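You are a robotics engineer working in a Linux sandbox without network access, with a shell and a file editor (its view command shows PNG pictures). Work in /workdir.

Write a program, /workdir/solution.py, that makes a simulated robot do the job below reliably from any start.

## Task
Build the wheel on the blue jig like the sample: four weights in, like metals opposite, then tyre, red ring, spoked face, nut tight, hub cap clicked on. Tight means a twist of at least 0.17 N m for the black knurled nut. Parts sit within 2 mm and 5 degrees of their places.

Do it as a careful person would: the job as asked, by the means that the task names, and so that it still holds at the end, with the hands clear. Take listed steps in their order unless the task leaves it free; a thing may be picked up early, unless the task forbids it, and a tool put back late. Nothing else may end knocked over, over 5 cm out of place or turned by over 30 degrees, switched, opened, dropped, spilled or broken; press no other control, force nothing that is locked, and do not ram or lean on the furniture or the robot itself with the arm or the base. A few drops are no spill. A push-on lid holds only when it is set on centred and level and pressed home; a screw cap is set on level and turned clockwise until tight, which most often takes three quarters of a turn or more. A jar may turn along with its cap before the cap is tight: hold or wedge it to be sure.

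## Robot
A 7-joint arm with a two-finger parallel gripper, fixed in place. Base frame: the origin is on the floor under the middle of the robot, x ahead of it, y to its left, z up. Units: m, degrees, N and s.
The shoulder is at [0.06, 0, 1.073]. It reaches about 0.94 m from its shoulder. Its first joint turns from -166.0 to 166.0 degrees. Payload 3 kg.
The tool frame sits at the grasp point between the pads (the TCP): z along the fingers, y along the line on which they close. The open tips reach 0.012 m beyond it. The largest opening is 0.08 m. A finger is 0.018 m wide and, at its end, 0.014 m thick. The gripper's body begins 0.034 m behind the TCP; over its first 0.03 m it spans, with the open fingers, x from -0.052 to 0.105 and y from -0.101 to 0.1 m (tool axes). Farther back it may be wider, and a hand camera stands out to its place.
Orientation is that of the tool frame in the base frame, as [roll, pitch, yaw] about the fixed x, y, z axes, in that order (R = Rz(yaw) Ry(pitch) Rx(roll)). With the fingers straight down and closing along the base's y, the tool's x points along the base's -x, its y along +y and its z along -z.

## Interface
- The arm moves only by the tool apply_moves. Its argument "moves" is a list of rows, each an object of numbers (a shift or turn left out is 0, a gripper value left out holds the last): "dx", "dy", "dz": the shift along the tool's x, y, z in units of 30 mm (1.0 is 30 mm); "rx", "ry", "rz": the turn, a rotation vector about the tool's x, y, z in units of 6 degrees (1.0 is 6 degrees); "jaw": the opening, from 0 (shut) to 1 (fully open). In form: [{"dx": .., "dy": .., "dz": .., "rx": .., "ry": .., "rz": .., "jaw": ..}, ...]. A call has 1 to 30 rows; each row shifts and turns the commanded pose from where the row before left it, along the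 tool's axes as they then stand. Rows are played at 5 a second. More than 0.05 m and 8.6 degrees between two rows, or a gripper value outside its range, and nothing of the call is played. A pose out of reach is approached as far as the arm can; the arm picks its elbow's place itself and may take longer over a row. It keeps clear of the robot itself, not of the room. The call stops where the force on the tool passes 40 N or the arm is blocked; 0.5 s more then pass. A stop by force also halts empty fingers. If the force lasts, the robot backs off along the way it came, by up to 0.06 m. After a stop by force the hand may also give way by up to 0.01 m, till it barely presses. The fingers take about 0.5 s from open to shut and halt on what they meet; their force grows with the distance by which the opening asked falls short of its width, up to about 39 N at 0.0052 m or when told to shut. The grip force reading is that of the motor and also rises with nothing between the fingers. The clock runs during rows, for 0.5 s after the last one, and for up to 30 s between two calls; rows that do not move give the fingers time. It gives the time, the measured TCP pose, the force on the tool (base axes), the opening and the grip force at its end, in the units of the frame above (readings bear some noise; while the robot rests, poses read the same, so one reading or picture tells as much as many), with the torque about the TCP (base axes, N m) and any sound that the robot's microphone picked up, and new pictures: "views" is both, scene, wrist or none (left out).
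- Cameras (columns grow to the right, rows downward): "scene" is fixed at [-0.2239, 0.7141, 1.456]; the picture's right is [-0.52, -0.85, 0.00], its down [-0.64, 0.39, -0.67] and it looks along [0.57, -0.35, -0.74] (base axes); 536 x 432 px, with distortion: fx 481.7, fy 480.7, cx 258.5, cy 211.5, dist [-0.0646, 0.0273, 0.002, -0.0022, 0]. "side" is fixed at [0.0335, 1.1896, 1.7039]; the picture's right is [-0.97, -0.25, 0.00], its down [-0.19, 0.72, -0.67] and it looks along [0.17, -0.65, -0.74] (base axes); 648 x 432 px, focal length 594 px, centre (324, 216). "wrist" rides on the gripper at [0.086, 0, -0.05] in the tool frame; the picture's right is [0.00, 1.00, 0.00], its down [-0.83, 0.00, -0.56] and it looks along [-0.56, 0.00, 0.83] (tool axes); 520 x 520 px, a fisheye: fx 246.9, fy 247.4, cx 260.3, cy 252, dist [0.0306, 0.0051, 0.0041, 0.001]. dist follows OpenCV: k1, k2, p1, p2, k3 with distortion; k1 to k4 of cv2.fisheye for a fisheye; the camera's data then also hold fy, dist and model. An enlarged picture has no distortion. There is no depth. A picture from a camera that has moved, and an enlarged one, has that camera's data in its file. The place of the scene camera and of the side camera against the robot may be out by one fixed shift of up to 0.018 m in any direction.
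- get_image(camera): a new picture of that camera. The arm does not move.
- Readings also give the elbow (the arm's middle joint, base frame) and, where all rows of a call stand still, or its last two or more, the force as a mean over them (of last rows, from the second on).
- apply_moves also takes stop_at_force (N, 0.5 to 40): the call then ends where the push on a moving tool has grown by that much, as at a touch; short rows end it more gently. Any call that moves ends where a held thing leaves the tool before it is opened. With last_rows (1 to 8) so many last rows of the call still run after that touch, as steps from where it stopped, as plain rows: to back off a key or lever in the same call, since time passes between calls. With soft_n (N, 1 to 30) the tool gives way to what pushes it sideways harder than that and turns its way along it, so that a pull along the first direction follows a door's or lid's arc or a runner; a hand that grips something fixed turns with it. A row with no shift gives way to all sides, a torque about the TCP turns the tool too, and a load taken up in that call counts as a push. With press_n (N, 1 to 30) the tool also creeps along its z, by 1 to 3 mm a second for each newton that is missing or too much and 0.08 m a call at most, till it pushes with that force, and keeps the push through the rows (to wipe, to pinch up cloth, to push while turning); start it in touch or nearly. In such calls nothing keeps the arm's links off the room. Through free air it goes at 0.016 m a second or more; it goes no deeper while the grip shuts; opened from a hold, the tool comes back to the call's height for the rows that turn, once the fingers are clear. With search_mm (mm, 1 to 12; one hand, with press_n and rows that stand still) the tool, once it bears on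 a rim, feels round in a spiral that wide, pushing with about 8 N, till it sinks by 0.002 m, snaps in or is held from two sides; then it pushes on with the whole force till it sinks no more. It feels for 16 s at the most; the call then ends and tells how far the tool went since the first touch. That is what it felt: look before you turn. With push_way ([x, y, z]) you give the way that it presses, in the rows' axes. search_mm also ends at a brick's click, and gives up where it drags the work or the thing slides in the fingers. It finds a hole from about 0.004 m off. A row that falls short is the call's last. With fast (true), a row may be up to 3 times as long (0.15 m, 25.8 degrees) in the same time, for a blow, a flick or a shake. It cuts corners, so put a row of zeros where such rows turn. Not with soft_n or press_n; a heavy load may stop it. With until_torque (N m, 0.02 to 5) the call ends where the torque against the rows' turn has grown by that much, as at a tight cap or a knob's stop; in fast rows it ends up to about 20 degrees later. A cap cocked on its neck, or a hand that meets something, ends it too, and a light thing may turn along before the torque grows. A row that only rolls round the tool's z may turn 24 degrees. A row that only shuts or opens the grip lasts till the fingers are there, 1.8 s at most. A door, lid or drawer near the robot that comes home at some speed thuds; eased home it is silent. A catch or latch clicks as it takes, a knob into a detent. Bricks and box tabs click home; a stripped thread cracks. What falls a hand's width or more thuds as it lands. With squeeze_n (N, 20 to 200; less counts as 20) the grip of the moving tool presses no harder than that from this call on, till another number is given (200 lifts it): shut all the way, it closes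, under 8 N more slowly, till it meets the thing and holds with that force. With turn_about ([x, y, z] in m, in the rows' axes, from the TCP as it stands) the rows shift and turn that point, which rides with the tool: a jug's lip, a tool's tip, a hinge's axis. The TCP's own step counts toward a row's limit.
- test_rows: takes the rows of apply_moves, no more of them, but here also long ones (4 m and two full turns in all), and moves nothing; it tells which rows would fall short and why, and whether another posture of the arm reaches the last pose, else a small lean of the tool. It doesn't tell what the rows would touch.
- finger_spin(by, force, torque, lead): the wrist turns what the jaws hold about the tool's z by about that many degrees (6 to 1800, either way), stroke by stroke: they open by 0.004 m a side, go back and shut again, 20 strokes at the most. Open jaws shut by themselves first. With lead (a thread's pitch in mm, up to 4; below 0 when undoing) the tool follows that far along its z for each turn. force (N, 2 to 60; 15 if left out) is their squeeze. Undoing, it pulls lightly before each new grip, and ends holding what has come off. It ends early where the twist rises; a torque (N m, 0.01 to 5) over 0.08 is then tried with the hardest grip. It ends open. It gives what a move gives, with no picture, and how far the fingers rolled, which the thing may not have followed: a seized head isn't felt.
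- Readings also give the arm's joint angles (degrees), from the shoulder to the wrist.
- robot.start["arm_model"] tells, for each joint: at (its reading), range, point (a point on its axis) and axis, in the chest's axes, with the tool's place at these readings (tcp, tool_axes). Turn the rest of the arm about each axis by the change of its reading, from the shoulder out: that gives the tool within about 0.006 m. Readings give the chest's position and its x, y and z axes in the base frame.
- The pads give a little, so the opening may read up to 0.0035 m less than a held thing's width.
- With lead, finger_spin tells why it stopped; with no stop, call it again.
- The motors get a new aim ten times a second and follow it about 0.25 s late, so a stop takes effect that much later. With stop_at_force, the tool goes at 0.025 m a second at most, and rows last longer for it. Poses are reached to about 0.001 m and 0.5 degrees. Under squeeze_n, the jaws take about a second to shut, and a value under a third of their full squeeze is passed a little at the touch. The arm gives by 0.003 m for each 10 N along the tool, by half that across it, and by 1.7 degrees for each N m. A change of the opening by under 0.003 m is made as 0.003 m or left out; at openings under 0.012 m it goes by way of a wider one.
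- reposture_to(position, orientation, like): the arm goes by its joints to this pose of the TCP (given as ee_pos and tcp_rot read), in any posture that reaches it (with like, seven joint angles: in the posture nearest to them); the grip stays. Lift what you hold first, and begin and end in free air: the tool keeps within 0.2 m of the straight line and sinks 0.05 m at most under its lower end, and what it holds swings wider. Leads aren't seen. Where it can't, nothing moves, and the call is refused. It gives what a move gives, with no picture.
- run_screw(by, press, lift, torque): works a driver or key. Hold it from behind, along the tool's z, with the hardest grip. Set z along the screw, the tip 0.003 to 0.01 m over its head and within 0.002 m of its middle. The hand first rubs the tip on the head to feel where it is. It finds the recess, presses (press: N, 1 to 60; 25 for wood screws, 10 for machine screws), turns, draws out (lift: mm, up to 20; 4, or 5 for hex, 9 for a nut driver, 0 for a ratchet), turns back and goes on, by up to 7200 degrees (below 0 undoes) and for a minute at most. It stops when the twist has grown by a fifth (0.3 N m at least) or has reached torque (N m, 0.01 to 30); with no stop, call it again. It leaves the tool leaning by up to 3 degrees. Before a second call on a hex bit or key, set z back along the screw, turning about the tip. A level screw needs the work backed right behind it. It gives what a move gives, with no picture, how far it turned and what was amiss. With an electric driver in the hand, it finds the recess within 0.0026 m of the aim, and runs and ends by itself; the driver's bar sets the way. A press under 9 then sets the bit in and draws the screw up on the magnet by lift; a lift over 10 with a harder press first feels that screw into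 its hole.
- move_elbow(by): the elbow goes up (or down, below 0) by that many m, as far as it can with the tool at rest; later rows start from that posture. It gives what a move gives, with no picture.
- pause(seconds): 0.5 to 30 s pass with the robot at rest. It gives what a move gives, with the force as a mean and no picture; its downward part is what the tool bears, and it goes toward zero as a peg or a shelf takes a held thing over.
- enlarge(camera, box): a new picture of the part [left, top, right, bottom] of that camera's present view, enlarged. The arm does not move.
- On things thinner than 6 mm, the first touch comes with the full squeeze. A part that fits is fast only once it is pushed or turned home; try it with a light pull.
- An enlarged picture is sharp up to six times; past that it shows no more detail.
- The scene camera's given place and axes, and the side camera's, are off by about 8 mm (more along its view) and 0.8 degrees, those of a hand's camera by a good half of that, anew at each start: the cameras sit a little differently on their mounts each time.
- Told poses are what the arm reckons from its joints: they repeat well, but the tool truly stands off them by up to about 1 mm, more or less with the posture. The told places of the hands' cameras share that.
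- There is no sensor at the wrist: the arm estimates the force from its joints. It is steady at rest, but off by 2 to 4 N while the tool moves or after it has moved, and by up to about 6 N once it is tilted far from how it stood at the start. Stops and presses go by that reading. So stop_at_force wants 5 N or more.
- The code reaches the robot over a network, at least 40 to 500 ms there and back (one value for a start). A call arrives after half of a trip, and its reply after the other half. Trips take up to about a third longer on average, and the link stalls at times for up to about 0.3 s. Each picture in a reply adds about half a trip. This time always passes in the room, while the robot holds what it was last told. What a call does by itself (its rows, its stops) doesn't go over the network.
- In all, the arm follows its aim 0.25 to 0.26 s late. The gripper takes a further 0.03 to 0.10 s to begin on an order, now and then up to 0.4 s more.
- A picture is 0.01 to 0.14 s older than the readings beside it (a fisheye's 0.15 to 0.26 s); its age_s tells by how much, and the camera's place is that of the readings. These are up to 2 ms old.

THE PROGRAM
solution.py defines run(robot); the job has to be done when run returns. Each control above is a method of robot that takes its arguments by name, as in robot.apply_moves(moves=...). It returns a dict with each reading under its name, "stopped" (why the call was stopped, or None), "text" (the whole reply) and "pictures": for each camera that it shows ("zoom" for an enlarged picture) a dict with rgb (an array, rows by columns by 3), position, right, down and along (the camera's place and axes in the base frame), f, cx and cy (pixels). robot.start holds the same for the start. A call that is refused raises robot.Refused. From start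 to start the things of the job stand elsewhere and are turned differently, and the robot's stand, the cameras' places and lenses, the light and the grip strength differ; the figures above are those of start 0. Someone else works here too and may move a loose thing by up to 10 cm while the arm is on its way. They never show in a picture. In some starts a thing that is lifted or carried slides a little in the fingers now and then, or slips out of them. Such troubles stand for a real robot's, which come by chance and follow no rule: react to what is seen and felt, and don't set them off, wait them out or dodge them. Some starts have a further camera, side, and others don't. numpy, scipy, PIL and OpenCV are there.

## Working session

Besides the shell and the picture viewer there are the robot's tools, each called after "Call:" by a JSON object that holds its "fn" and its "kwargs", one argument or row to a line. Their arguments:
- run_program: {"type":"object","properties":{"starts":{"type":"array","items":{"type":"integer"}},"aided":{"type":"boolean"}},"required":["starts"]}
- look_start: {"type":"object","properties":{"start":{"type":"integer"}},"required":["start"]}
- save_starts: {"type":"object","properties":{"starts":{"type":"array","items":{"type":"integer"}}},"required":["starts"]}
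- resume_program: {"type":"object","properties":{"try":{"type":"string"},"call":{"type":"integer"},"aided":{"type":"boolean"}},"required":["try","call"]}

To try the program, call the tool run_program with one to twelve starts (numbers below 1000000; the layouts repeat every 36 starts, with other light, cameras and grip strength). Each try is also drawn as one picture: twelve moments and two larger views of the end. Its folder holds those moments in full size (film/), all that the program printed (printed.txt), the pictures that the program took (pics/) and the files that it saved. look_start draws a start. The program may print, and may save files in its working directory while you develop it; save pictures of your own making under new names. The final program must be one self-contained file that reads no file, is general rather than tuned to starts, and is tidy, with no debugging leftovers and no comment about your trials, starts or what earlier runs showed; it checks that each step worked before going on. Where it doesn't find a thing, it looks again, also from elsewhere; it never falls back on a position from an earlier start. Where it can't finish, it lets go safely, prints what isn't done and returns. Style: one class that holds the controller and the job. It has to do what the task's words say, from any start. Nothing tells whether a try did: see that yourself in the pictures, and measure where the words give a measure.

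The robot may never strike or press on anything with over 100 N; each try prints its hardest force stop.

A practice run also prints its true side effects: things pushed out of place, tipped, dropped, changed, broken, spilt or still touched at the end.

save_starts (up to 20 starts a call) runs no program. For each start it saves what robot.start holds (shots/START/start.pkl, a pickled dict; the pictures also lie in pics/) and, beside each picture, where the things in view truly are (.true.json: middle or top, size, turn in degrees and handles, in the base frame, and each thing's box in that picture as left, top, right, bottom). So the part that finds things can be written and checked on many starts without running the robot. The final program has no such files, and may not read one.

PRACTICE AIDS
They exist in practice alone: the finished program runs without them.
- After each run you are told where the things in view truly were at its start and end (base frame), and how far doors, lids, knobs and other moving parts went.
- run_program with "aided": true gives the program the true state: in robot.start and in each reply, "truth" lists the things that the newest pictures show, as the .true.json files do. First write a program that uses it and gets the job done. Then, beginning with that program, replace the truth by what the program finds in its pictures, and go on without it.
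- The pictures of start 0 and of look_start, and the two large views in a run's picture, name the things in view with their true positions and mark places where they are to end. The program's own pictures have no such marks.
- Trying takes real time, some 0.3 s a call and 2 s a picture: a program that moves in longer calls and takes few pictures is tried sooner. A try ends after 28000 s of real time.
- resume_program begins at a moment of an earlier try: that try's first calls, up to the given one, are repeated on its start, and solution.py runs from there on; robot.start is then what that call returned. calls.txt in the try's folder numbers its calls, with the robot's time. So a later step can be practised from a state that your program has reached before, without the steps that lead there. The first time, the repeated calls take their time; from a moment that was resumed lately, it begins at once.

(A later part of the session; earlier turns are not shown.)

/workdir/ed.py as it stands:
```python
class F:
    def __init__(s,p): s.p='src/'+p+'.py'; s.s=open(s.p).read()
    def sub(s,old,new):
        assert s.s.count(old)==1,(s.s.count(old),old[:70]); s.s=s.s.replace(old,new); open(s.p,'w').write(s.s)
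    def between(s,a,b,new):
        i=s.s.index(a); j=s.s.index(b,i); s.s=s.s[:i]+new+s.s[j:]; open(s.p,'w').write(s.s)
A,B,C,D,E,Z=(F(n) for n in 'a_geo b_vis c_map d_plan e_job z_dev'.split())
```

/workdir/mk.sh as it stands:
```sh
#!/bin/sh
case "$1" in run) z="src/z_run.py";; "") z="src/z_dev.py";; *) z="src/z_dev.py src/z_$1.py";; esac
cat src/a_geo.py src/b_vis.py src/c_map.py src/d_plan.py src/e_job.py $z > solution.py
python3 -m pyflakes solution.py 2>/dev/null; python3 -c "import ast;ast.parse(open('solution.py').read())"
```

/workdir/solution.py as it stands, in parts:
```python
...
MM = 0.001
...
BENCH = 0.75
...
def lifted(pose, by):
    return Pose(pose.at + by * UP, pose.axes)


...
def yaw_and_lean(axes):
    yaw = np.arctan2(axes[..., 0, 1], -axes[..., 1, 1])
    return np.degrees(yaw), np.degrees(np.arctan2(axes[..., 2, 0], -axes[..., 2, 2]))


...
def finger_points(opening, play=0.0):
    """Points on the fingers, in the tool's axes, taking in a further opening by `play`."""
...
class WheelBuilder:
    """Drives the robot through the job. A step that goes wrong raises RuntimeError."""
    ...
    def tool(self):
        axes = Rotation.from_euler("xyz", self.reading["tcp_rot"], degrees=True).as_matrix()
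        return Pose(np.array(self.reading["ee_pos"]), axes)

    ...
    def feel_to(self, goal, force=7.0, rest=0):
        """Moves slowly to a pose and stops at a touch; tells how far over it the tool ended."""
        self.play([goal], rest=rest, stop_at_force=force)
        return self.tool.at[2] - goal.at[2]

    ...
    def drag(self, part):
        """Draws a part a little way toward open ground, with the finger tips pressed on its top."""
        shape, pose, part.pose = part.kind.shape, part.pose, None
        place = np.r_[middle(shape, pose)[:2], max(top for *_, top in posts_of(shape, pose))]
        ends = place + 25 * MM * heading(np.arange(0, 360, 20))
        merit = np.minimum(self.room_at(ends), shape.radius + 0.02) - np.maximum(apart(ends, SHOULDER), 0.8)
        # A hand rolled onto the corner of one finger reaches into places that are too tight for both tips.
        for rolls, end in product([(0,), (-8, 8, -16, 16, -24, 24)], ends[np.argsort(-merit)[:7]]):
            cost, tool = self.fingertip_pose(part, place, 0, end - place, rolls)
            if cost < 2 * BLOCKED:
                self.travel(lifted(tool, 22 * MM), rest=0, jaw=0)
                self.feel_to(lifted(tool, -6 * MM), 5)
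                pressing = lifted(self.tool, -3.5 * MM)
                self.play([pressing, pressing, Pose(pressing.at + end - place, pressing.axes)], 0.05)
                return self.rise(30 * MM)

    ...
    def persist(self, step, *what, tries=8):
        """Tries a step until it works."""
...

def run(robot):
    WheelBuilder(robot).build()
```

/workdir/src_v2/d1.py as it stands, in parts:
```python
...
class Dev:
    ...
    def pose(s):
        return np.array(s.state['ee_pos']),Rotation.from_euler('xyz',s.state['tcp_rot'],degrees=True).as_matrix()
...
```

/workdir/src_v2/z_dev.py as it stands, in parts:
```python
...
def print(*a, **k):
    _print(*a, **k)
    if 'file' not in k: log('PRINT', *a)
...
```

View /workdir/runs/080_start7036/film.png

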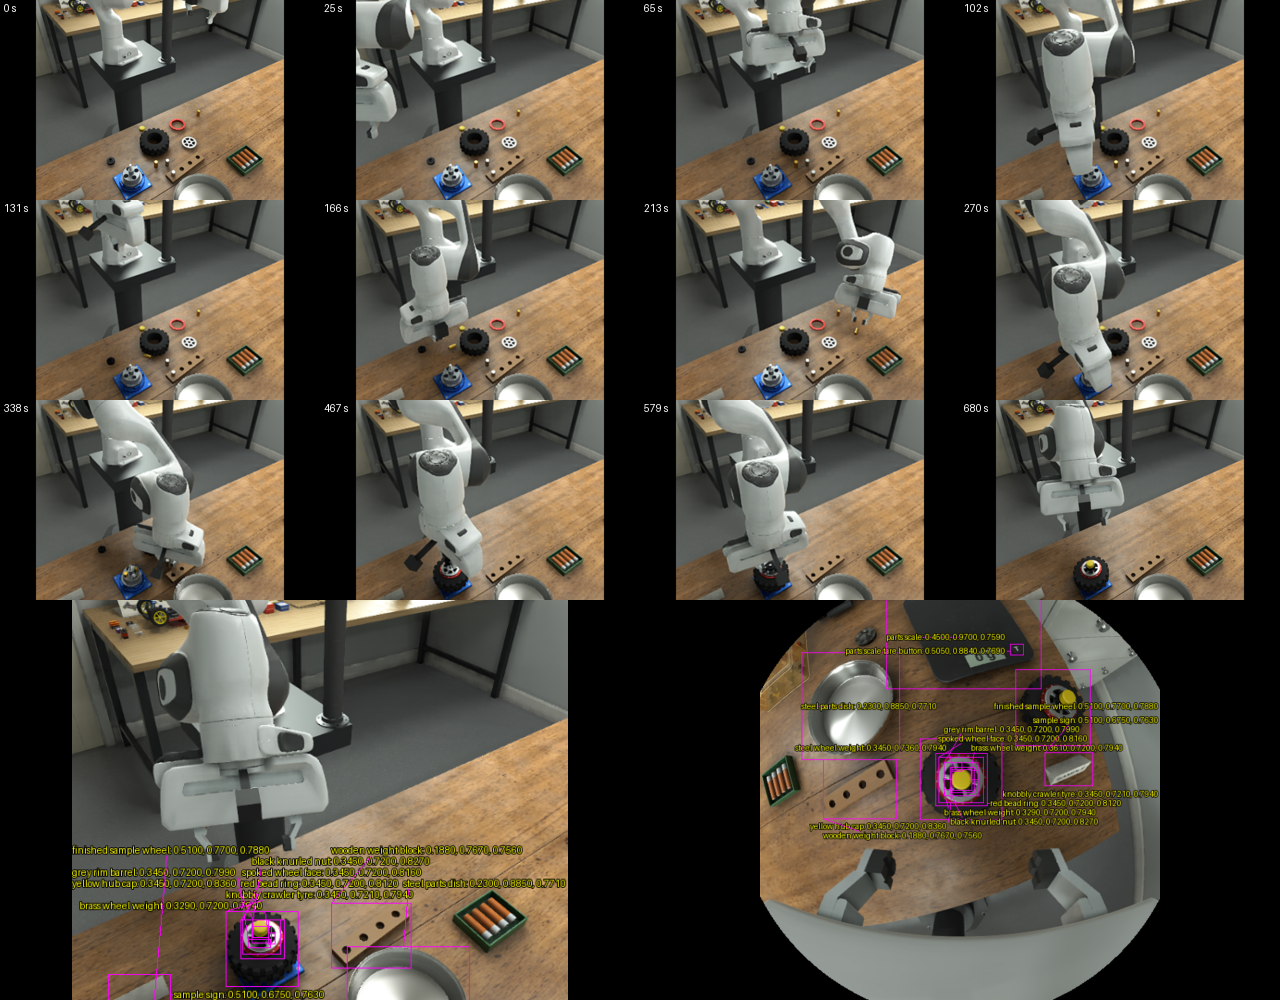

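```bash
cd /workdir && ls runs/079_start6036/pics | grep png | tr '\n' ' '; echo; sed -n 100,150p runs/079_start6036/calls.txt | tr '\n' ';'; echo; sed -n 150,340p src/e_job.py
```

```text
000_scene.png 000_side.png 000_wrist.png 005_wrist.png 006_wrist.png 007_wrist.png 009_wrist.png 010_wrist.png 011_wrist.png 013_wrist.png 014_wrist.png 015_wrist.png 016_wrist.png 018_wrist.png 019_wrist.png 020_wrist.png 021_wrist.png 023_wrist.png 025_zoom.png 028_zoom.png 030_zoom.png 033_zoom.png 035_zoom.png 038_zoom.png 040_zoom.png 042_zoom.png 045_zoom.png 047_zoom.png 049_zoom.png 052_zoom.png 054_zoom.png 056_zoom.png 059_zoom.png 062_zoom.png 064_zoom.png 067_zoom.png 069_zoom.png 072_zoom.png 074_zoom.png 076_zoom.png 079_zoom.png 080_wrist.png 081_zoom.png 082_wrist.png 084_zoom.png 098_zoom.png 102_wrist.png 104_wrist.png 106_zoom.png 108_zoom.png 113_wrist.png 114_wrist.png 117_zoom.png 119_zoom.png 124_wrist.png 125_wrist.png 128_zoom.png 130_zoom.png 134_wrist.png 136_wrist.png 138_zoom.png 140_zoom.png 145_wrist.png 146_wrist.png 148_zoom.png 151_zoom.png 155_wrist.png 156_wrist.png 159_zoom.png 161_zoom.png 165_wrist.png 166_wrist.png 169_zoom.png 171_zoom.png 
100 147.8 s apply_moves;101 149.4 s apply_moves;102 151.4 s reposture_to;103 153.5 s apply_moves;104 155.1 s apply_moves;105 157.4 s apply_moves;106 157.6 s enlarge;107 159.7 s apply_moves;108 159.8 s enlarge;109 161.0 s apply_moves;110 162.7 s apply_moves;111 164.7 s reposture_to;112 166.9 s apply_moves;113 168.4 s apply_moves;114 170.8 s apply_moves;115 170.9 s enlarge;116 173.0 s apply_moves;117 173.2 s enlarge;118 174.4 s apply_moves;119 176.1 s apply_moves;120 178.1 s reposture_to;121 180.1 s apply_moves;122 181.7 s apply_moves;123 184.1 s apply_moves;124 184.3 s enlarge;125 186.5 s apply_moves;126 186.6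 s enlarge;127 187.8 s apply_moves;128 189.7 s apply_moves;129 191.7 s reposture_to;130 193.8 s apply_moves;131 195.3 s apply_moves;132 197.7 s apply_moves;133 197.9 s enlarge;134 200.1 s apply_moves;135 200.3 s enlarge;136 201.5 s apply_moves;137 203.3 s apply_moves;138 205.3 s reposture_to;139 207.4 s apply_moves;140 208.9 s apply_moves;141 211.2 s apply_moves;142 211.4 s enlarge;143 213.5 s apply_moves;144 213.7 s enlarge;145 214.9 s apply_moves;146 216.1 s apply_moves;
    # ------------------------------------------------------------ looking

    def view(self, picture):
        """A wrist picture with its colours and its camera's pose corrected."""
        return view_of(dict(picture, rgb=np.uint8(np.clip(picture["rgb"] * self.gains, 0, 255))), self.mount)

    def views(self, pictures):
        return [self.view(picture) for picture in pictures]

    def zoom(self, place, radius):
        """An enlarged wrist picture of all within a radius of a place."""
        camera = nudged(compose(self.tool, self.camera_on_tool), self.mount)
        half = np.clip(self.lens["f"] * radius / np.linalg.norm(place - camera.at), 35, 150)
        centre = np.clip(project(View(self.lens, *camera), place), half, len(self.lens["rgb"]) - 1 - half)
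        box = [int(v) for v in np.r_[centre - half, centre + half]]
        return self.view(self.robot.enlarge(camera="wrist", box=box)["pictures"]["zoom"])

    def screen(self, things=()):
        """A test for points that lie in the fingers or in some (shape, pose) things."""
        tool, opening = self.tool, self.reading["grip_width"]
        return lambda points: np.any([is_finger(tool, opening, points)]
                                     + [is_inside(*thing, points) for thing in things], 0)

    def hover_over(self, place, aside=0.04, away=0.1, swung=360, lean=None, **options):
        """Brings a place into the wrist camera's view, `away` beyond the fingers."""
        if lean is None:
            lean = np.clip(150 * (apart(place, SHOULDER) - 0.6), 0, 35)
        axes = hand_axes(bearing(place) + swung, lean)
        goal = within_reach(Pose(place - axes @ np.array([aside, 0, away]), axes))
        self.travel(within_reach(Pose(goal.at + max(self.lift_needed(goal), 0) * UP, axes)), **options)

    def sweep(self, bearings):
        """Wide wrist pictures of the bench from high up, along some bearings from the robot."""
        pictures, radii = [], [0.47, 0.63, 0.79]
        for angle in (angle for angle in bearings if FREE_BEARINGS[0] < angle < FREE_BEARINGS[1]):
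            for radius in radii:
                self.travel(Pose(polar(angle, radius, 0.99), hand_axes(angle, 15)), jaw=0.08, views="wrist")
                pictures.append(self.reading["pictures"]["wrist"])
            radii.reverse()
        return pictures

    def find_wheel(self):
        """Finds the barrel on its jig and measures the camera's mount on it; returns the pictures taken."""
        place, clear = bluest_spot(map(view_of, self.robot.start["pictures"].values()))
        ahead = bearing(place if clear > 0.03 else self.tool.at)
        pictures = []
        for offsets in ((30, 15, 0, -15, -30), (-45, -60, -75), (45, 60, 75)):
            pictures += self.sweep([ahead + offset for offset in offsets])
            place, clear = bluest_spot(self.views(pictures))
            if clear > 0.3 and self.calibrate(np.r_[place[:2], FOOT]):
                return pictures
        raise RuntimeError("the barrel on the blue jig wasn't found")

    def calibrate(self, foot):
        """Looks at the barrel from several sides; tells whether it stands near a place."""
        self.wheel, spins, sightings = upright(foot), range(0, 90, 10), []
        looks = [(360, 35, 0, 0.085), (360, 10, 0, 0.075), (270, 0, 0, 0.075),
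                 (180, 0, 0, 0.075), (180, 0, -0.06, 0.16)]
        for index, look in enumerate(looks):
            swung, lean, aside, away = look
            pose, place = self.wheel, self.wheel.at + 34 * MM * UP
            self.hover_over(place, aside, away, swung, lean, rest=3)
            view = self.zoom(place, 0.05 if sightings else 0.065)
            for reach in (15, 8) if sightings else (40, 15):
                guesses = [upright(np.r_[pose.at[:2], FOOT + z * MM], spin) for spin in spins for z in (0, -6, 6)]
                pose, quality = fit_pose(view, self.stack, guesses, (20, 20, 10, 2, 2, 10), reach, self.screen())
            if quality > 0.5:
                sightings.append((view, pose))
                self.wheel, spins = upright(np.r_[pose.at[:2], FOOT]), [azimuth(pose.axes[:, 0])]
            elif index < 5:
                looks.append(look)
        if len(sightings) < 4:
            return False
        self.mount, wheel, _ = fit_mount(sightings)
        self.wheel = upright(wheel.at, (azimuth(wheel.axes[:, 0]) + 60) % 90 - 60)
        return True

    def sight(self, part, place, reach):
        """The pose of a loose part near a place on the bench, and how well it fits the picture."""
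        shape = part.kind.shape
        view = self.zoom(place + shape.height / 2 * UP, max(shape.radius, 13 * MM) + (reach + 6) * MM)
        pose, quality = fit_loose(view, part.key, place, reach, self.screen())
        return settled(view, shape, pose), quality

    def wheel_in(self, view, thing):
        """The wheel's pose as a picture shows it past a (shape, pose) thing; the barrel has some play on the jig."""
        guesses = [nudged(self.wheel, (0, 0, 0, 0, 0, spin)) for spin in (0, -5, 5)]
        pose, quality = fit_pose(view, self.stack, guesses, (1, 1, 0.4, 0.1, 0.1, 4), 3, self.screen([thing]))
        return upright(pose.at, azimuth(pose.axes[:, 0])) if quality > 0.45 else self.wheel

    def look_twice(self, aim, place, radius, on_wheel=None):
        """Wide views of a point from the side and from above, and close looks at a place near it.

        The arm stands a little off its told poses, so looks at a thing `on_wheel` are trued up on the wheel.
        """
        views, looks = [], []
        for swung, lean, aside in ((270, 0, -0.02), (360, 30, 0.01)):
            self.hover_over(aim, aside, 0.08, swung, lean, jaw=0.08, views="wrist")
            views.append(self.view(self.reading["pictures"]["wrist"]))
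            close = self.zoom(place, radius)
            if on_wheel:
                close = close._replace(at=close.at + self.wheel.at - self.wheel_in(close, on_wheel).at)
            looks.append((close, self.screen(self.built())))
        return views, looks

    def fallen_pose(self, shape, aim, spot):
        return fit_fallen(self.look_twice(aim, spot, max(shape.radius, 0.013) + 0.02)[1], shape, spot)

    def examine(self, part, place):
        """Looks for a part at a place, from high up first; one that was handled near there may have tumbled."""
        shape = part.kind.shape
        for aside, away, lean in ((-0.02, 0.23, 15), (0.04, 0.1, None)):
            self.hover_over(place + shape.height * UP, aside, away, lean=lean)
            pose, quality = self.sight(part, place, 14)
            if quality < 0.25:
                break
        if part.handled and apart(place, part.seen_at) < 0.2 and (quality < SEEN_WELL or part.key in ("nut", "cap")):
            spot = place + max(shape.height / 2, 10 * MM) * UP
            fallen = self.fallen_pose(shape, spot, spot)
            if fallen:
                return steadied(shape, fallen), 0.5
        return pose, quality

    def claim(self, part, spots):
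        """Takes a close look at the likeliest spots, and gives the part the pose that fits best."""
        shape, near = part.kind.shape, self.wheel.at if part.seen_at is None else part.seen_at
        others = self.sample + [(other.kind.shape, other.pose) for other in self.parts if other.pose]
        taken = [(middle(*other), other[0].radius + 4 * MM) for other in others] + [(self.wheel.at, 0.03)]

        def is_free(place):
            return apart(place, SHOULDER) < 0.93 and all(apart(place, at) > radius for at, radius in taken)

        spots = sorted(spots, key=lambda spot: apart(spot[1], near) - spot[0])
        best, found = SEEN_WELL, None
        for place in [place for score, place in spots if score > 0.2 and is_free(place)][:4]:
            pose, quality = self.examine(part, place)
            quality -= 0.1 * sum(apart(miss, middle(shape, pose)) < 0.012 for miss in self.misses)
            if quality > best and is_free(middle(shape, pose)):
                best, found = quality, pose
            if best > (0.6 if shape is WEIGHT else 0.44):
                break
        if found:
            part.pose, part.seen_at = found, found.at

    def claim_all(self, pictures):
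        """Looks for all missing parts in some wide pictures; tells whether none is missing now."""
        missing = [part for part in self.parts if not part.pose]
        spots = candidates(self.views(pictures), {part.key for part in missing})
        for part in sorted(missing, key=lambda part: -part.kind.shape.radius):
            self.claim(part, spots[part.key])
        return all(part.pose for part in missing)

    def search(self, near=None):
        """Looks for the missing parts: round a place first, then over more and more of the bench."""
        pictures = []
        if near is not None:
            for aside in (-6, 6):
                self.hover_over(polar(bearing(near) + aside, apart(near, SHOULDER), BENCH), 0.05, 0.17,
                                jaw=0.08, views="wrist")
                pictures.append(self.reading["pictures"]["wrist"])
            if self.claim_all(pictures):
                return
        for offsets in ((-22, -7, 8, 23, 38), (53, 68, -37, -52)):
            pictures += self.sweep([bearing(self.wheel.at) + offset for offset in offsets])
            if self.claim_all(pictures):
                return

    def pose_on_wheel(self, part):
        """Where a part is on the wheel, if it is there: over its seat, or where the wheel's look has changed."""
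        shape, seat = part.kind.shape, compose(self.wheel, part.seat)
        top, radius = seat.at + shape.height * UP, max(shape.radius, 0.025) + 0.008
        views, looks = self.look_twice(self.aim, top, radius, (shape, seat))
        pose = fit_twice(looks, shape, [lifted(seat, z * MM) for z in (0, 4, 9, 14)], 4)
        if pose and pose.at[2] > seat.at[2] - 3 * MM:
            return pose, views
        dome = [disc(self.wheel.at + z * MM * UP, min(45, (85 - z) / 0.6) * MM, 2.5 * MM) for z in range(0, 84, 3)]
        spot, clear = changed_spot(self.last_seen, views, np.concatenate(dome), max(shape.radius, 0.01))
        return (self.fallen_pose(shape, self.aim, spot) if clear > 0.15 else None), views

    def pose_beside_wheel(self, part, views):
        """Where a part leans or stands on edge near the wheel, if the bench's look has changed there."""
        shape, size = part.kind.shape, max(part.kind.shape.radius, 0.01)
        places = disc(np.r_[self.wheel.at[:2], BENCH + 0.7 * size], 0.15, 3 * MM)
        for _ in range(3):
            spot, clear = changed_spot(self.last_seen, views, places, size)
            pose = self.fallen_pose(shape, spot, spot) if clear > 0.15 else None
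            if pose:
                return steadied(shape, pose)
            places = places[apart(places, spot) > 2 * size]
        return None
```

Call:
{"fn": "resume_program", "kwargs": {
  "try": "079_start6036",
  "call": 86
}}

```text
start 6036: the program ran to its end; ended at 592 s after 320 calls; force stops 7, the hardest at 40 N; side effects: none; picture: runs/081_start6036/film.png
truly, at the start (base frame, m): brass wheel weight middle [0.174, 0.577, 0.763], turned 126.0 degrees; brass wheel weight middle [0.18, 0.489, 0.763], turned -146.0 degrees; steel wheel weight middle [0.066, 0.59, 0.763], turned 142.0 degrees; steel wheel weight middle [0.088, 0.669, 0.763], turned -162.0 degrees; knobbly crawler tyre middle [0.269, 0.556, 0.768], turned -94.0 degrees; red bead ring middle [0.115, 0.506, 0.754], turned 158.0 degrees; spoked wheel face middle [0.159, 0.632, 0.754], turned -163.0 degrees; black knurled nut middle [0.116, 0.567, 0.757], turned 80.0 degrees; yellow hub cap middle [0.429, 0.778, 0.755], turned 147.0 degrees; grey rim barrel middle [0.395, 0.67, 0.799], turned 0.0 degrees; wooden weight block middle [0.257, 0.708, 0.756], turned 0.0 degrees
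truly, at the end (base frame, m): brass wheel weight middle [0.411, 0.67, 0.794], turned 106.0 degrees; brass wheel weight middle [0.379, 0.67, 0.794], turned -165.0 degrees; steel wheel weight middle [0.395, 0.654, 0.794], turned 24.0 degrees; steel wheel weight middle [0.395, 0.686, 0.794], turned 77.0 degrees; knobbly crawler tyre middle [0.395, 0.67, 0.794], turned -105.0 degrees; red bead ring middle [0.201, 0.546, 0.754], turned 141.0 degrees; spoked wheel face middle [0.159, 0.632, 0.754], turned -163.0 degrees; black knurled nut middle [0.116, 0.567, 0.757], turned 80.0 degrees; yellow hub cap middle [0.52, 0.545, 0.755], turned 80.0 degrees; wooden weight block middle [0.257, 0.708, 0.756], turned 0.0 degrees; grey rim barrel middle [0.395, 0.67, 0.799], turned 0.0 degrees; fresh cell middle [0.098, 0.8, 0.759], turned 0.0 degrees; fresh cell middle [0.079, 0.8, 0.759], turned 0.0 degrees; cell tray middle [0.07, 0.8, 0.759], turned 0.0 degrees; fresh cell middle [0.06, 0.8, 0.759], turned 0.0 degrees; fresh cell middle [0.041, 0.8, 0.759], turned 0.0 degrees
truly, parts that move: top amber parts case right latch turns from 0 (shut) to 90 (open) degrees: -0 at the start, -0 to -0 on the way, -0 at the end; parts scale tare button slides from 0 (shut) to 2 (open) mm: -0 at the start, -0 to -0 on the way, -0 at the end; brake knob turns from -120 (shut) to 120 (open) degrees: -0 at the start, -0 to -0 on the way, -0 at the end; throttle rate knob turns from -120 (shut) to 120 (open) degrees: -0 at the start, -0 to -0 on the way, -0 at the end; steering rate knob turns from -120 (shut) to 120 (open) degrees: -0 at the start, -0 to -0 on the way, -0 at the end
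Trying again: no grip took the hub cap where it was
Trying again: the red ring slipped out of the fingers
Trying again: no grip took the red ring where it was
Trying again: no grip took the red ring where it was
Trying again: no grip took the red ring where it was
Trying again: no grip took the red ring where it was
Trying again: no grip took the red ring where it was
Trying again: the red ring sits badly in the fingers
Giving up: the red ring is no longer where it was
Not done: red ring, spoked face, nut, hub cap
```

View /workdir/runs/081_start6036/film.png

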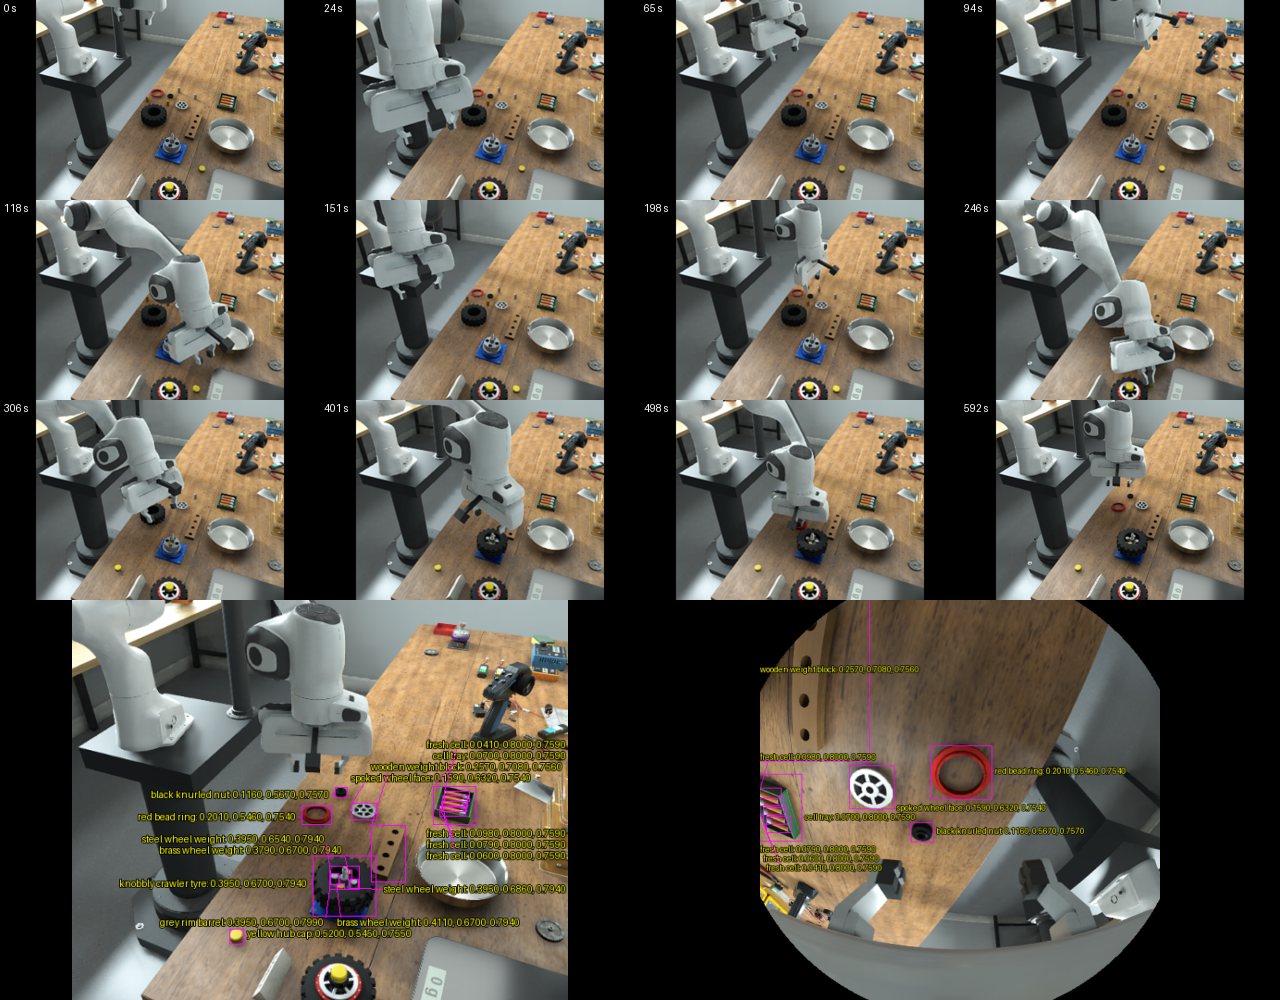

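```bash
cd /workdir; ls runs/081_start6036; ls runs/081_start6036/pics | grep png | tr '\n' ' '; echo; tail -n 150 runs/081_start6036/calls.txt | tr '\n' ';'; cat runs/081_start6036/printed.txt | tail -20
```

```text
calls.txt
film
film.png
pics
printed.txt
solution.py
105_wrist.png 109_wrist.png 111_wrist.png 112_wrist.png 113_wrist.png 114_wrist.png 115_wrist.png 117_wrist.png 118_wrist.png 119_wrist.png 120_wrist.png 121_wrist.png 123_wrist.png 124_wrist.png 125_wrist.png 126_wrist.png 129_zoom.png 131_zoom.png 134_zoom.png 136_zoom.png 138_zoom.png 141_zoom.png 143_zoom.png 145_zoom.png 147_zoom.png 149_zoom.png 152_zoom.png 154_zoom.png 156_zoom.png 158_zoom.png 160_zoom.png 163_zoom.png 165_zoom.png 167_zoom.png 169_zoom.png 171_zoom.png 173_zoom.png 176_zoom.png 178_zoom.png 179_wrist.png 180_zoom.png 181_wrist.png 182_zoom.png 203_wrist.png 204_wrist.png 207_zoom.png 209_zoom.png 211_zoom.png 217_zoom.png 224_zoom.png 230_zoom.png 231_zoom.png 235_zoom.png 239_wrist.png 240_zoom.png 241_wrist.png 242_zoom.png 246_zoom.png 251_zoom.png 252_zoom.png 256_zoom.png 261_wrist.png 262_zoom.png 263_wrist.png 264_zoom.png 267_zoom.png 273_zoom.png 274_zoom.png 278_zoom.png 282_wrist.png 283_zoom.png 284_wrist.png 285_zoom.png 288_zoom.png 294_zoom.png 295_zoom.png 299_zoom.png 303_wrist.png 304_zoom.png 305_wrist.png 306_zoom.png 310_zoom.png 312_zoom.png 317_zoom.png 318_zoom.png 322_zoom.png 325_wrist.png 327_zoom.png 328_wrist.png 329_zoom.png 332_zoom.png 342_wrist.png 343_zoom.png 344_wrist.png 345_zoom.png 346_wrist.png 347_zoom.png 348_wrist.png 349_zoom.png 350_wrist.png 352_wrist.png 354_zoom.png 356_zoom.png 365_wrist.png 366_wrist.png 368_zoom.png 371_zoom.png 380_wrist.png 381_wrist.png 383_zoom.png 385_zoom.png 396_wrist.png 397_wrist.png 399_zoom.png 401_zoom.png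 411_wrist.png 412_wrist.png 414_zoom.png 416_zoom.png 426_wrist.png 427_wrist.png 429_zoom.png 431_zoom.png 433_zoom.png 438_zoom.png 439_zoom.png 441_zoom.png 450_zoom.png 
257 367.2 s enlarge;258 367.8 s enlarge;259 369.3 s apply_moves;260 370.1 s apply_moves;261 371.1 s apply_moves;262 371.3 s enlarge;263 373.0 s apply_moves;264 373.8 s apply_moves;265 374.7 s apply_moves;266 376.8 s apply_moves;267 377.0 s enlarge;268 379.8 s apply_moves;269 380.1 s enlarge;270 381.6 s apply_moves;271 384.0 s apply_moves;272 384.2 s enlarge;273 385.9 s apply_moves;274 386.1 s enlarge;275 388.7 s apply_moves;276 389.8 s apply_moves;277 390.7 s apply_moves;278 392.8 s apply_moves;279 392.9 s enlarge;280 393.4 s enlarge;281 394.8 s apply_moves;282 395.7 s apply_moves;283 396.8 s apply_moves;284 396.9 s enlarge;285 398.6 s apply_moves;286 399.5 s apply_moves;287 401.1 s apply_moves;288 401.4 s enlarge;289 404.3 s apply_moves;290 404.6 s enlarge;291 406.1 s apply_moves;292 408.5 s apply_moves;293 408.7 s enlarge;294 411.4 s apply_moves;295 412.9 s apply_moves;296 413.9 s apply_moves;297 416.5 s apply_moves;298 417.6 s apply_moves;299 418.4 s apply_moves;300 419.9 s apply_moves;301 422.5 s reposture_to;302 424.2 s apply_moves;303 424.5 s enlarge;304 427.4 s apply_moves;305 427.6 s enlarge;306 431.1 s apply_moves;307 431.3 s enlarge;308 433.7 s apply_moves;309 433.9 s enlarge;310 448.0 s apply_moves;311 449.6 s apply_moves;312 451.4 s apply_moves;313 451.6 s enlarge;314 453.3 s apply_moves;315 453.4 s enlarge;316 455.5 s apply_moves;317 456.4 s apply_moves;318 458.2 s apply_moves;319 460.2 s apply_moves;320 461.1 s apply_moves;321 461.9 s apply_moves;322 463.6 s apply_moves;323 465.1 s reposture_to;324 467.2 s apply_moves;325 468.7 s apply_moves;326 470.4 s apply_moves;327 470.5 s enlarge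;328 472.3 s apply_moves;329 472.4 s enlarge;330 474.6 s apply_moves;331 475.9 s apply_moves;332 477.9 s apply_moves;333 480.3 s apply_moves;334 481.1 s apply_moves;335 482.0 s apply_moves;336 483.8 s apply_moves;337 485.4 s reposture_to;338 487.4 s apply_moves;339 489.0 s apply_moves;340 490.7 s apply_moves;341 490.9 s enlarge;342 492.6 s apply_moves;343 492.7 s enlarge;344 494.8 s apply_moves;345 496.2 s apply_moves;346 498.3 s apply_moves;347 501.6 s apply_moves;348 502.4 s apply_moves;349 503.8 s apply_moves;350 504.6 s apply_moves;351 506.3 s apply_moves;352 507.9 s reposture_to;353 509.9 s apply_moves;354 511.5 s apply_moves;355 513.1 s apply_moves;356 513.3 s enlarge;357 515.0 s apply_moves;358 515.2 s enlarge;359 518.6 s apply_moves;360 520.0 s apply_moves;361 522.0 s apply_moves;362 524.4 s apply_moves;363 525.2 s apply_moves;364 526.1 s apply_moves;365 527.8 s apply_moves;366 530.8 s reposture_to;367 532.9 s apply_moves;368 534.4 s apply_moves;369 536.1 s apply_moves;370 536.2 s enlarge;371 538.0 s apply_moves;372 538.1 s enlarge;373 541.6 s apply_moves;374 542.9 s apply_moves;375 544.7 s apply_moves;376 546.7 s apply_moves;377 547.6 s apply_moves;378 548.4 s apply_moves;379 550.1 s apply_moves;380 553.4 s reposture_to;381 555.4 s apply_moves;382 557.0 s apply_moves;383 558.7 s apply_moves;384 558.8 s enlarge;385 560.6 s apply_moves;386 560.7 s enlarge;387 563.2 s apply_moves;388 563.4 s enlarge;389 566.1 s apply_moves;390 567.6 s apply_moves;391 568.7 s apply_moves;392 570.4 s apply_moves;393 570.5 s enlarge;394 572.6 s enlarge;395 576.2 s apply_moves;396 576.4 s enlarge;397 580.7 s apply_moves;398 581.7 s apply_moves;399 582.6 s apply_moves;400 583.5 s apply_moves;401 585.1 s apply_moves;402 587.8 s reposture_to;403 589.5 s apply_moves;404 589.7 s enlarge;405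 590.8 s apply_moves;406 591.8 s apply_moves;Trying again: no grip took the hub cap where it was
Trying again: the red ring slipped out of the fingers
Trying again: no grip took the red ring where it was
Trying again: no grip took the red ring where it was
Trying again: no grip took the red ring where it was
Trying again: no grip took the red ring where it was
Trying again: no grip took the red ring where it was
Trying again: the red ring sits badly in the fingers
Giving up: the red ring is no longer where it was
Not done: red ring, spoked face, nut, hub cap
```

```bash
cd /workdir && python3 - <<'EOF'
from PIL import Image, ImageDraw
names='332_zoom 342_wrist 343_zoom 344_wrist 347_zoom 349_zoom 354_zoom 356_zoom 368_zoom 371_zoom 383_zoom 385_zoom 399_zoom 401_zoom 414_zoom 416_zoom 429_zoom 431_zoom 433_zoom 438_zoom 439_zoom 441_zoom 450_zoom'.split()
W=260; sheet=Image.new('RGB',(6*W,4*W))
for i,n in enumerate(names):
    im=Image.open(f'runs/081_start6036/pics/{n}.png').convert('RGB').resize((W,W)); ImageDraw.Draw(im).text((3,3),n,fill=(255,255,0))
    sheet.paste(im,((i%6)*W,(i//6)*W))
sheet.save('sheet81.png')
EOF
grep -n "^def steadied" -A14 src/*.py; grep -n "^def settled" -A16 src/*.py; grep -n "^STEEPEST\|^SEEN_WELL\|^RING\|^FACE\|^TYRE" src/a_geo.py src/b_vis.py src/c_map.py; grep -n "^KINDS" -A12 src/a_geo.py
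```

```text
src/a_geo.py:245:def steadied(shape, pose):
src/a_geo.py-246-    """A pose set level on the bench if it is nearly so."""
src/a_geo.py-247-    level = levelled(shape, pose, np.r_[middle(shape, pose)[:2], BENCH])
src/a_geo.py-248-    lean = np.radians(abs(tilt(level) - tilt(pose))) * max(shape.radius, shape.height / 2)
src/a_geo.py-249-    return level if lean < 1.5 * MM and abs(middle(shape, level)[2] - middle(shape, pose)[2]) < 2.5 * MM else pose
src/a_geo.py-250-
src/a_geo.py-251-
src/a_geo.py-252-def every_way(shape):
src/a_geo.py-253-    """The axes that a dropped part may come to rest with."""
src/a_geo.py-254-    steepest = 180 if shape is NUT or shape is CAP else 54 if shape is TYRE else 90
src/a_geo.py-255-    return [turn(tipped * heading(way)) for tipped in range(0, steepest + 1, 15 if is_small(shape) else 9)
src/a_geo.py-256-            for way in np.linspace(0, 360, 1 + int(22 * np.sin(np.radians(tipped))), endpoint=False)]
src/a_geo.py-257-
src/a_geo.py-258-
src/a_geo.py-259-def variations(shape, pose):
src/b_vis.py:240:def settled(view, shape, pose):
src/b_vis.py-241-    """A fitted pose set level, and slid along the line of sight onto the bench if it is that near."""
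src/b_vis.py-242-    place = resting_place(shape, pose)
src/b_vis.py-243-    if abs(place[2] - BENCH) < 2.2 * MM:
src/b_vis.py-244-        sight = place + min(shape.height, 2 * shape.radius) * UP - view.at
src/b_vis.py-245-        place = place + sight / sight[2] * (BENCH - place[2])
src/b_vis.py-246-    return levelled(shape, pose, place)
src/a_geo.py:180:TYRE = turned([(25.8, 0), (42, 0), (44, 2), (44, 34), (42, 36), (25.8, 36), (24.3, 34.5), (24.3, 1.5)], ragged=40)
src/a_geo.py:181:RING = turned([(21, 0), (23.8, 0), (23.8, 3.5), (29, 3.5), (29, 7.3), (28.4, 8), (21.6, 8), (21, 7.3)])
src/a_geo.py:182:FACE = turned([(19, 0), (20.6, 0), (20.6, 3.7), (25, 3.7), (25, 8), (24.2, 9), (19, 9)],
src/a_geo.py:210:SEEN_WELL = 0.36
src/a_geo.py:212:STEEPEST = 65
193:KINDS = {
194-    "tyre": Kind("tyre", TYRE, 29.0, 21.5, 10.0, 25.0, 36.0, 35.0, 25.0),
195-    "ring": Kind("red ring", RING, 46.0, 44.0, 42.2, 3.0, 8.0, 0.0, 58.0),
196-    "face": Kind("spoked face", FACE, 66.0, 48.3, 45.7, 3.0, 8.5, 0.0, 50.0),
197-    "nut": Kind("nut", NUT, 66.0, 62.0, 54.6, 2.2, 10.0, 0.0, 24.5),
198-    "cap": Kind("hub cap", CAP, 68.1, 67.5, 64.8, 3.0, 9.0, 0.0, 20.0),
199-    "brass": Kind("brass weight", WEIGHT, 29.0, 22.5, 15.0, 16.0, 26.0, 0.0, 12.0),
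200-    "steel": Kind("steel weight", WEIGHT, 29.0, 22.5, 15.0, 16.0, 26.0, 0.0, 12.0),
201-}
202-ORDER = [("brass", POCKET_CIRCLE, 0), ("brass", -POCKET_CIRCLE, 0),
203-         ("steel", 0, POCKET_CIRCLE), ("steel", 0, -POCKET_CIRCLE),
204-         ("tyre", 0, 0), ("ring", 0, 0), ("face", 0, 0), ("nut", 0, 0), ("cap", 0, 0)]
205-DRIVEN_HOME = ("tyre", "nut", "cap")
```

View /workdir/sheet81.png

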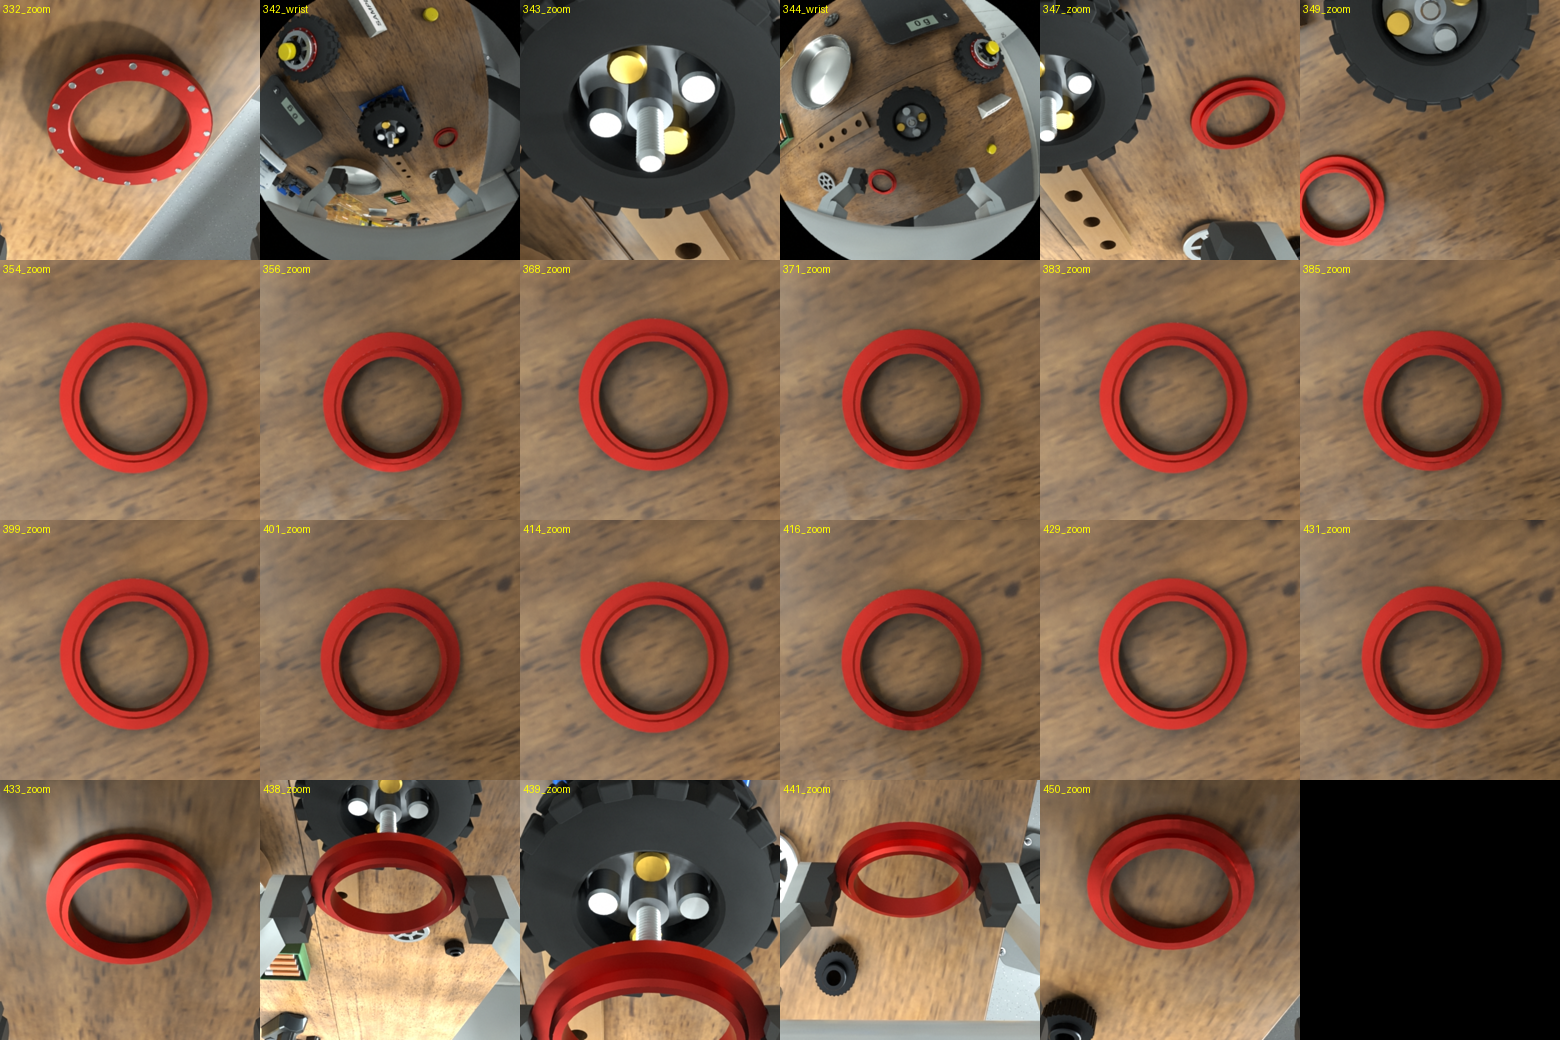

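```bash
cd /workdir && cp -r src src_v3 && python3 - <<'EOF'
from ed import *
E.sub('''                self.feel_to(lifted(tool, -6 * MM), 5)
                pressing = lifted(self.tool, -3.5 * MM)
''','''                # Tips that sink into a part's hole draw it by its wall, and stay off the bench.
                self.feel_to(lifted(tool, max(BENCH + 5 * MM - place[2], -6 * MM)), 5)
                pressing = lifted(self.tool, -3.5 * MM)
''')
EOF
sh mk.sh run; cp solution.py final_v4.py
python3 - <<'EOF'
s=open('final_v4.py').read()
i=s.index('def run(robot)')
body=s[:i].replace("max(BENCH + 5 * MM - place[2], -6 * MM)","(-6 * MM if self.old else max(BENCH + 5 * MM - place[2], -6 * MM))")
body+='''
def run(robot):
    b = WheelBuilder(robot)
    b.persist(b.survey, tries=3)
    play = b.play
    def logged(*a, **k):
        ok = play(*a, **k)
        low = (b.tool.at + finger_points(0) @ b.tool.axes.T)[:, 2].min()
        print('   ', b.reading['stopped'], np.round(b.reading['ft_force'], 1), 'tips', round((low - BENCH) / MM, 1), 'lean', round(yaw_and_lean(b.tool.axes)[1]))
        return ok
    for key, old in (('ring', False), ('ring', True), ('ring', False), ('face', False)):
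        part = [p for p in b.parts if p.key == key][0]
        b.old = old
        b.persist(b.find, part)
        before = part.pose.at.copy()
        b.play = logged
        b.drag(part)
        b.play = play
        b.persist(b.find, part)
        print(key, 'old' if old else 'new', 'moved', np.round((part.pose.at - before) / MM, 1))
'''
open('solution.py','w').write(body)
EOF
python3 -m pyflakes solution.py
```

```text
python3.13: No module named pyflakes
```

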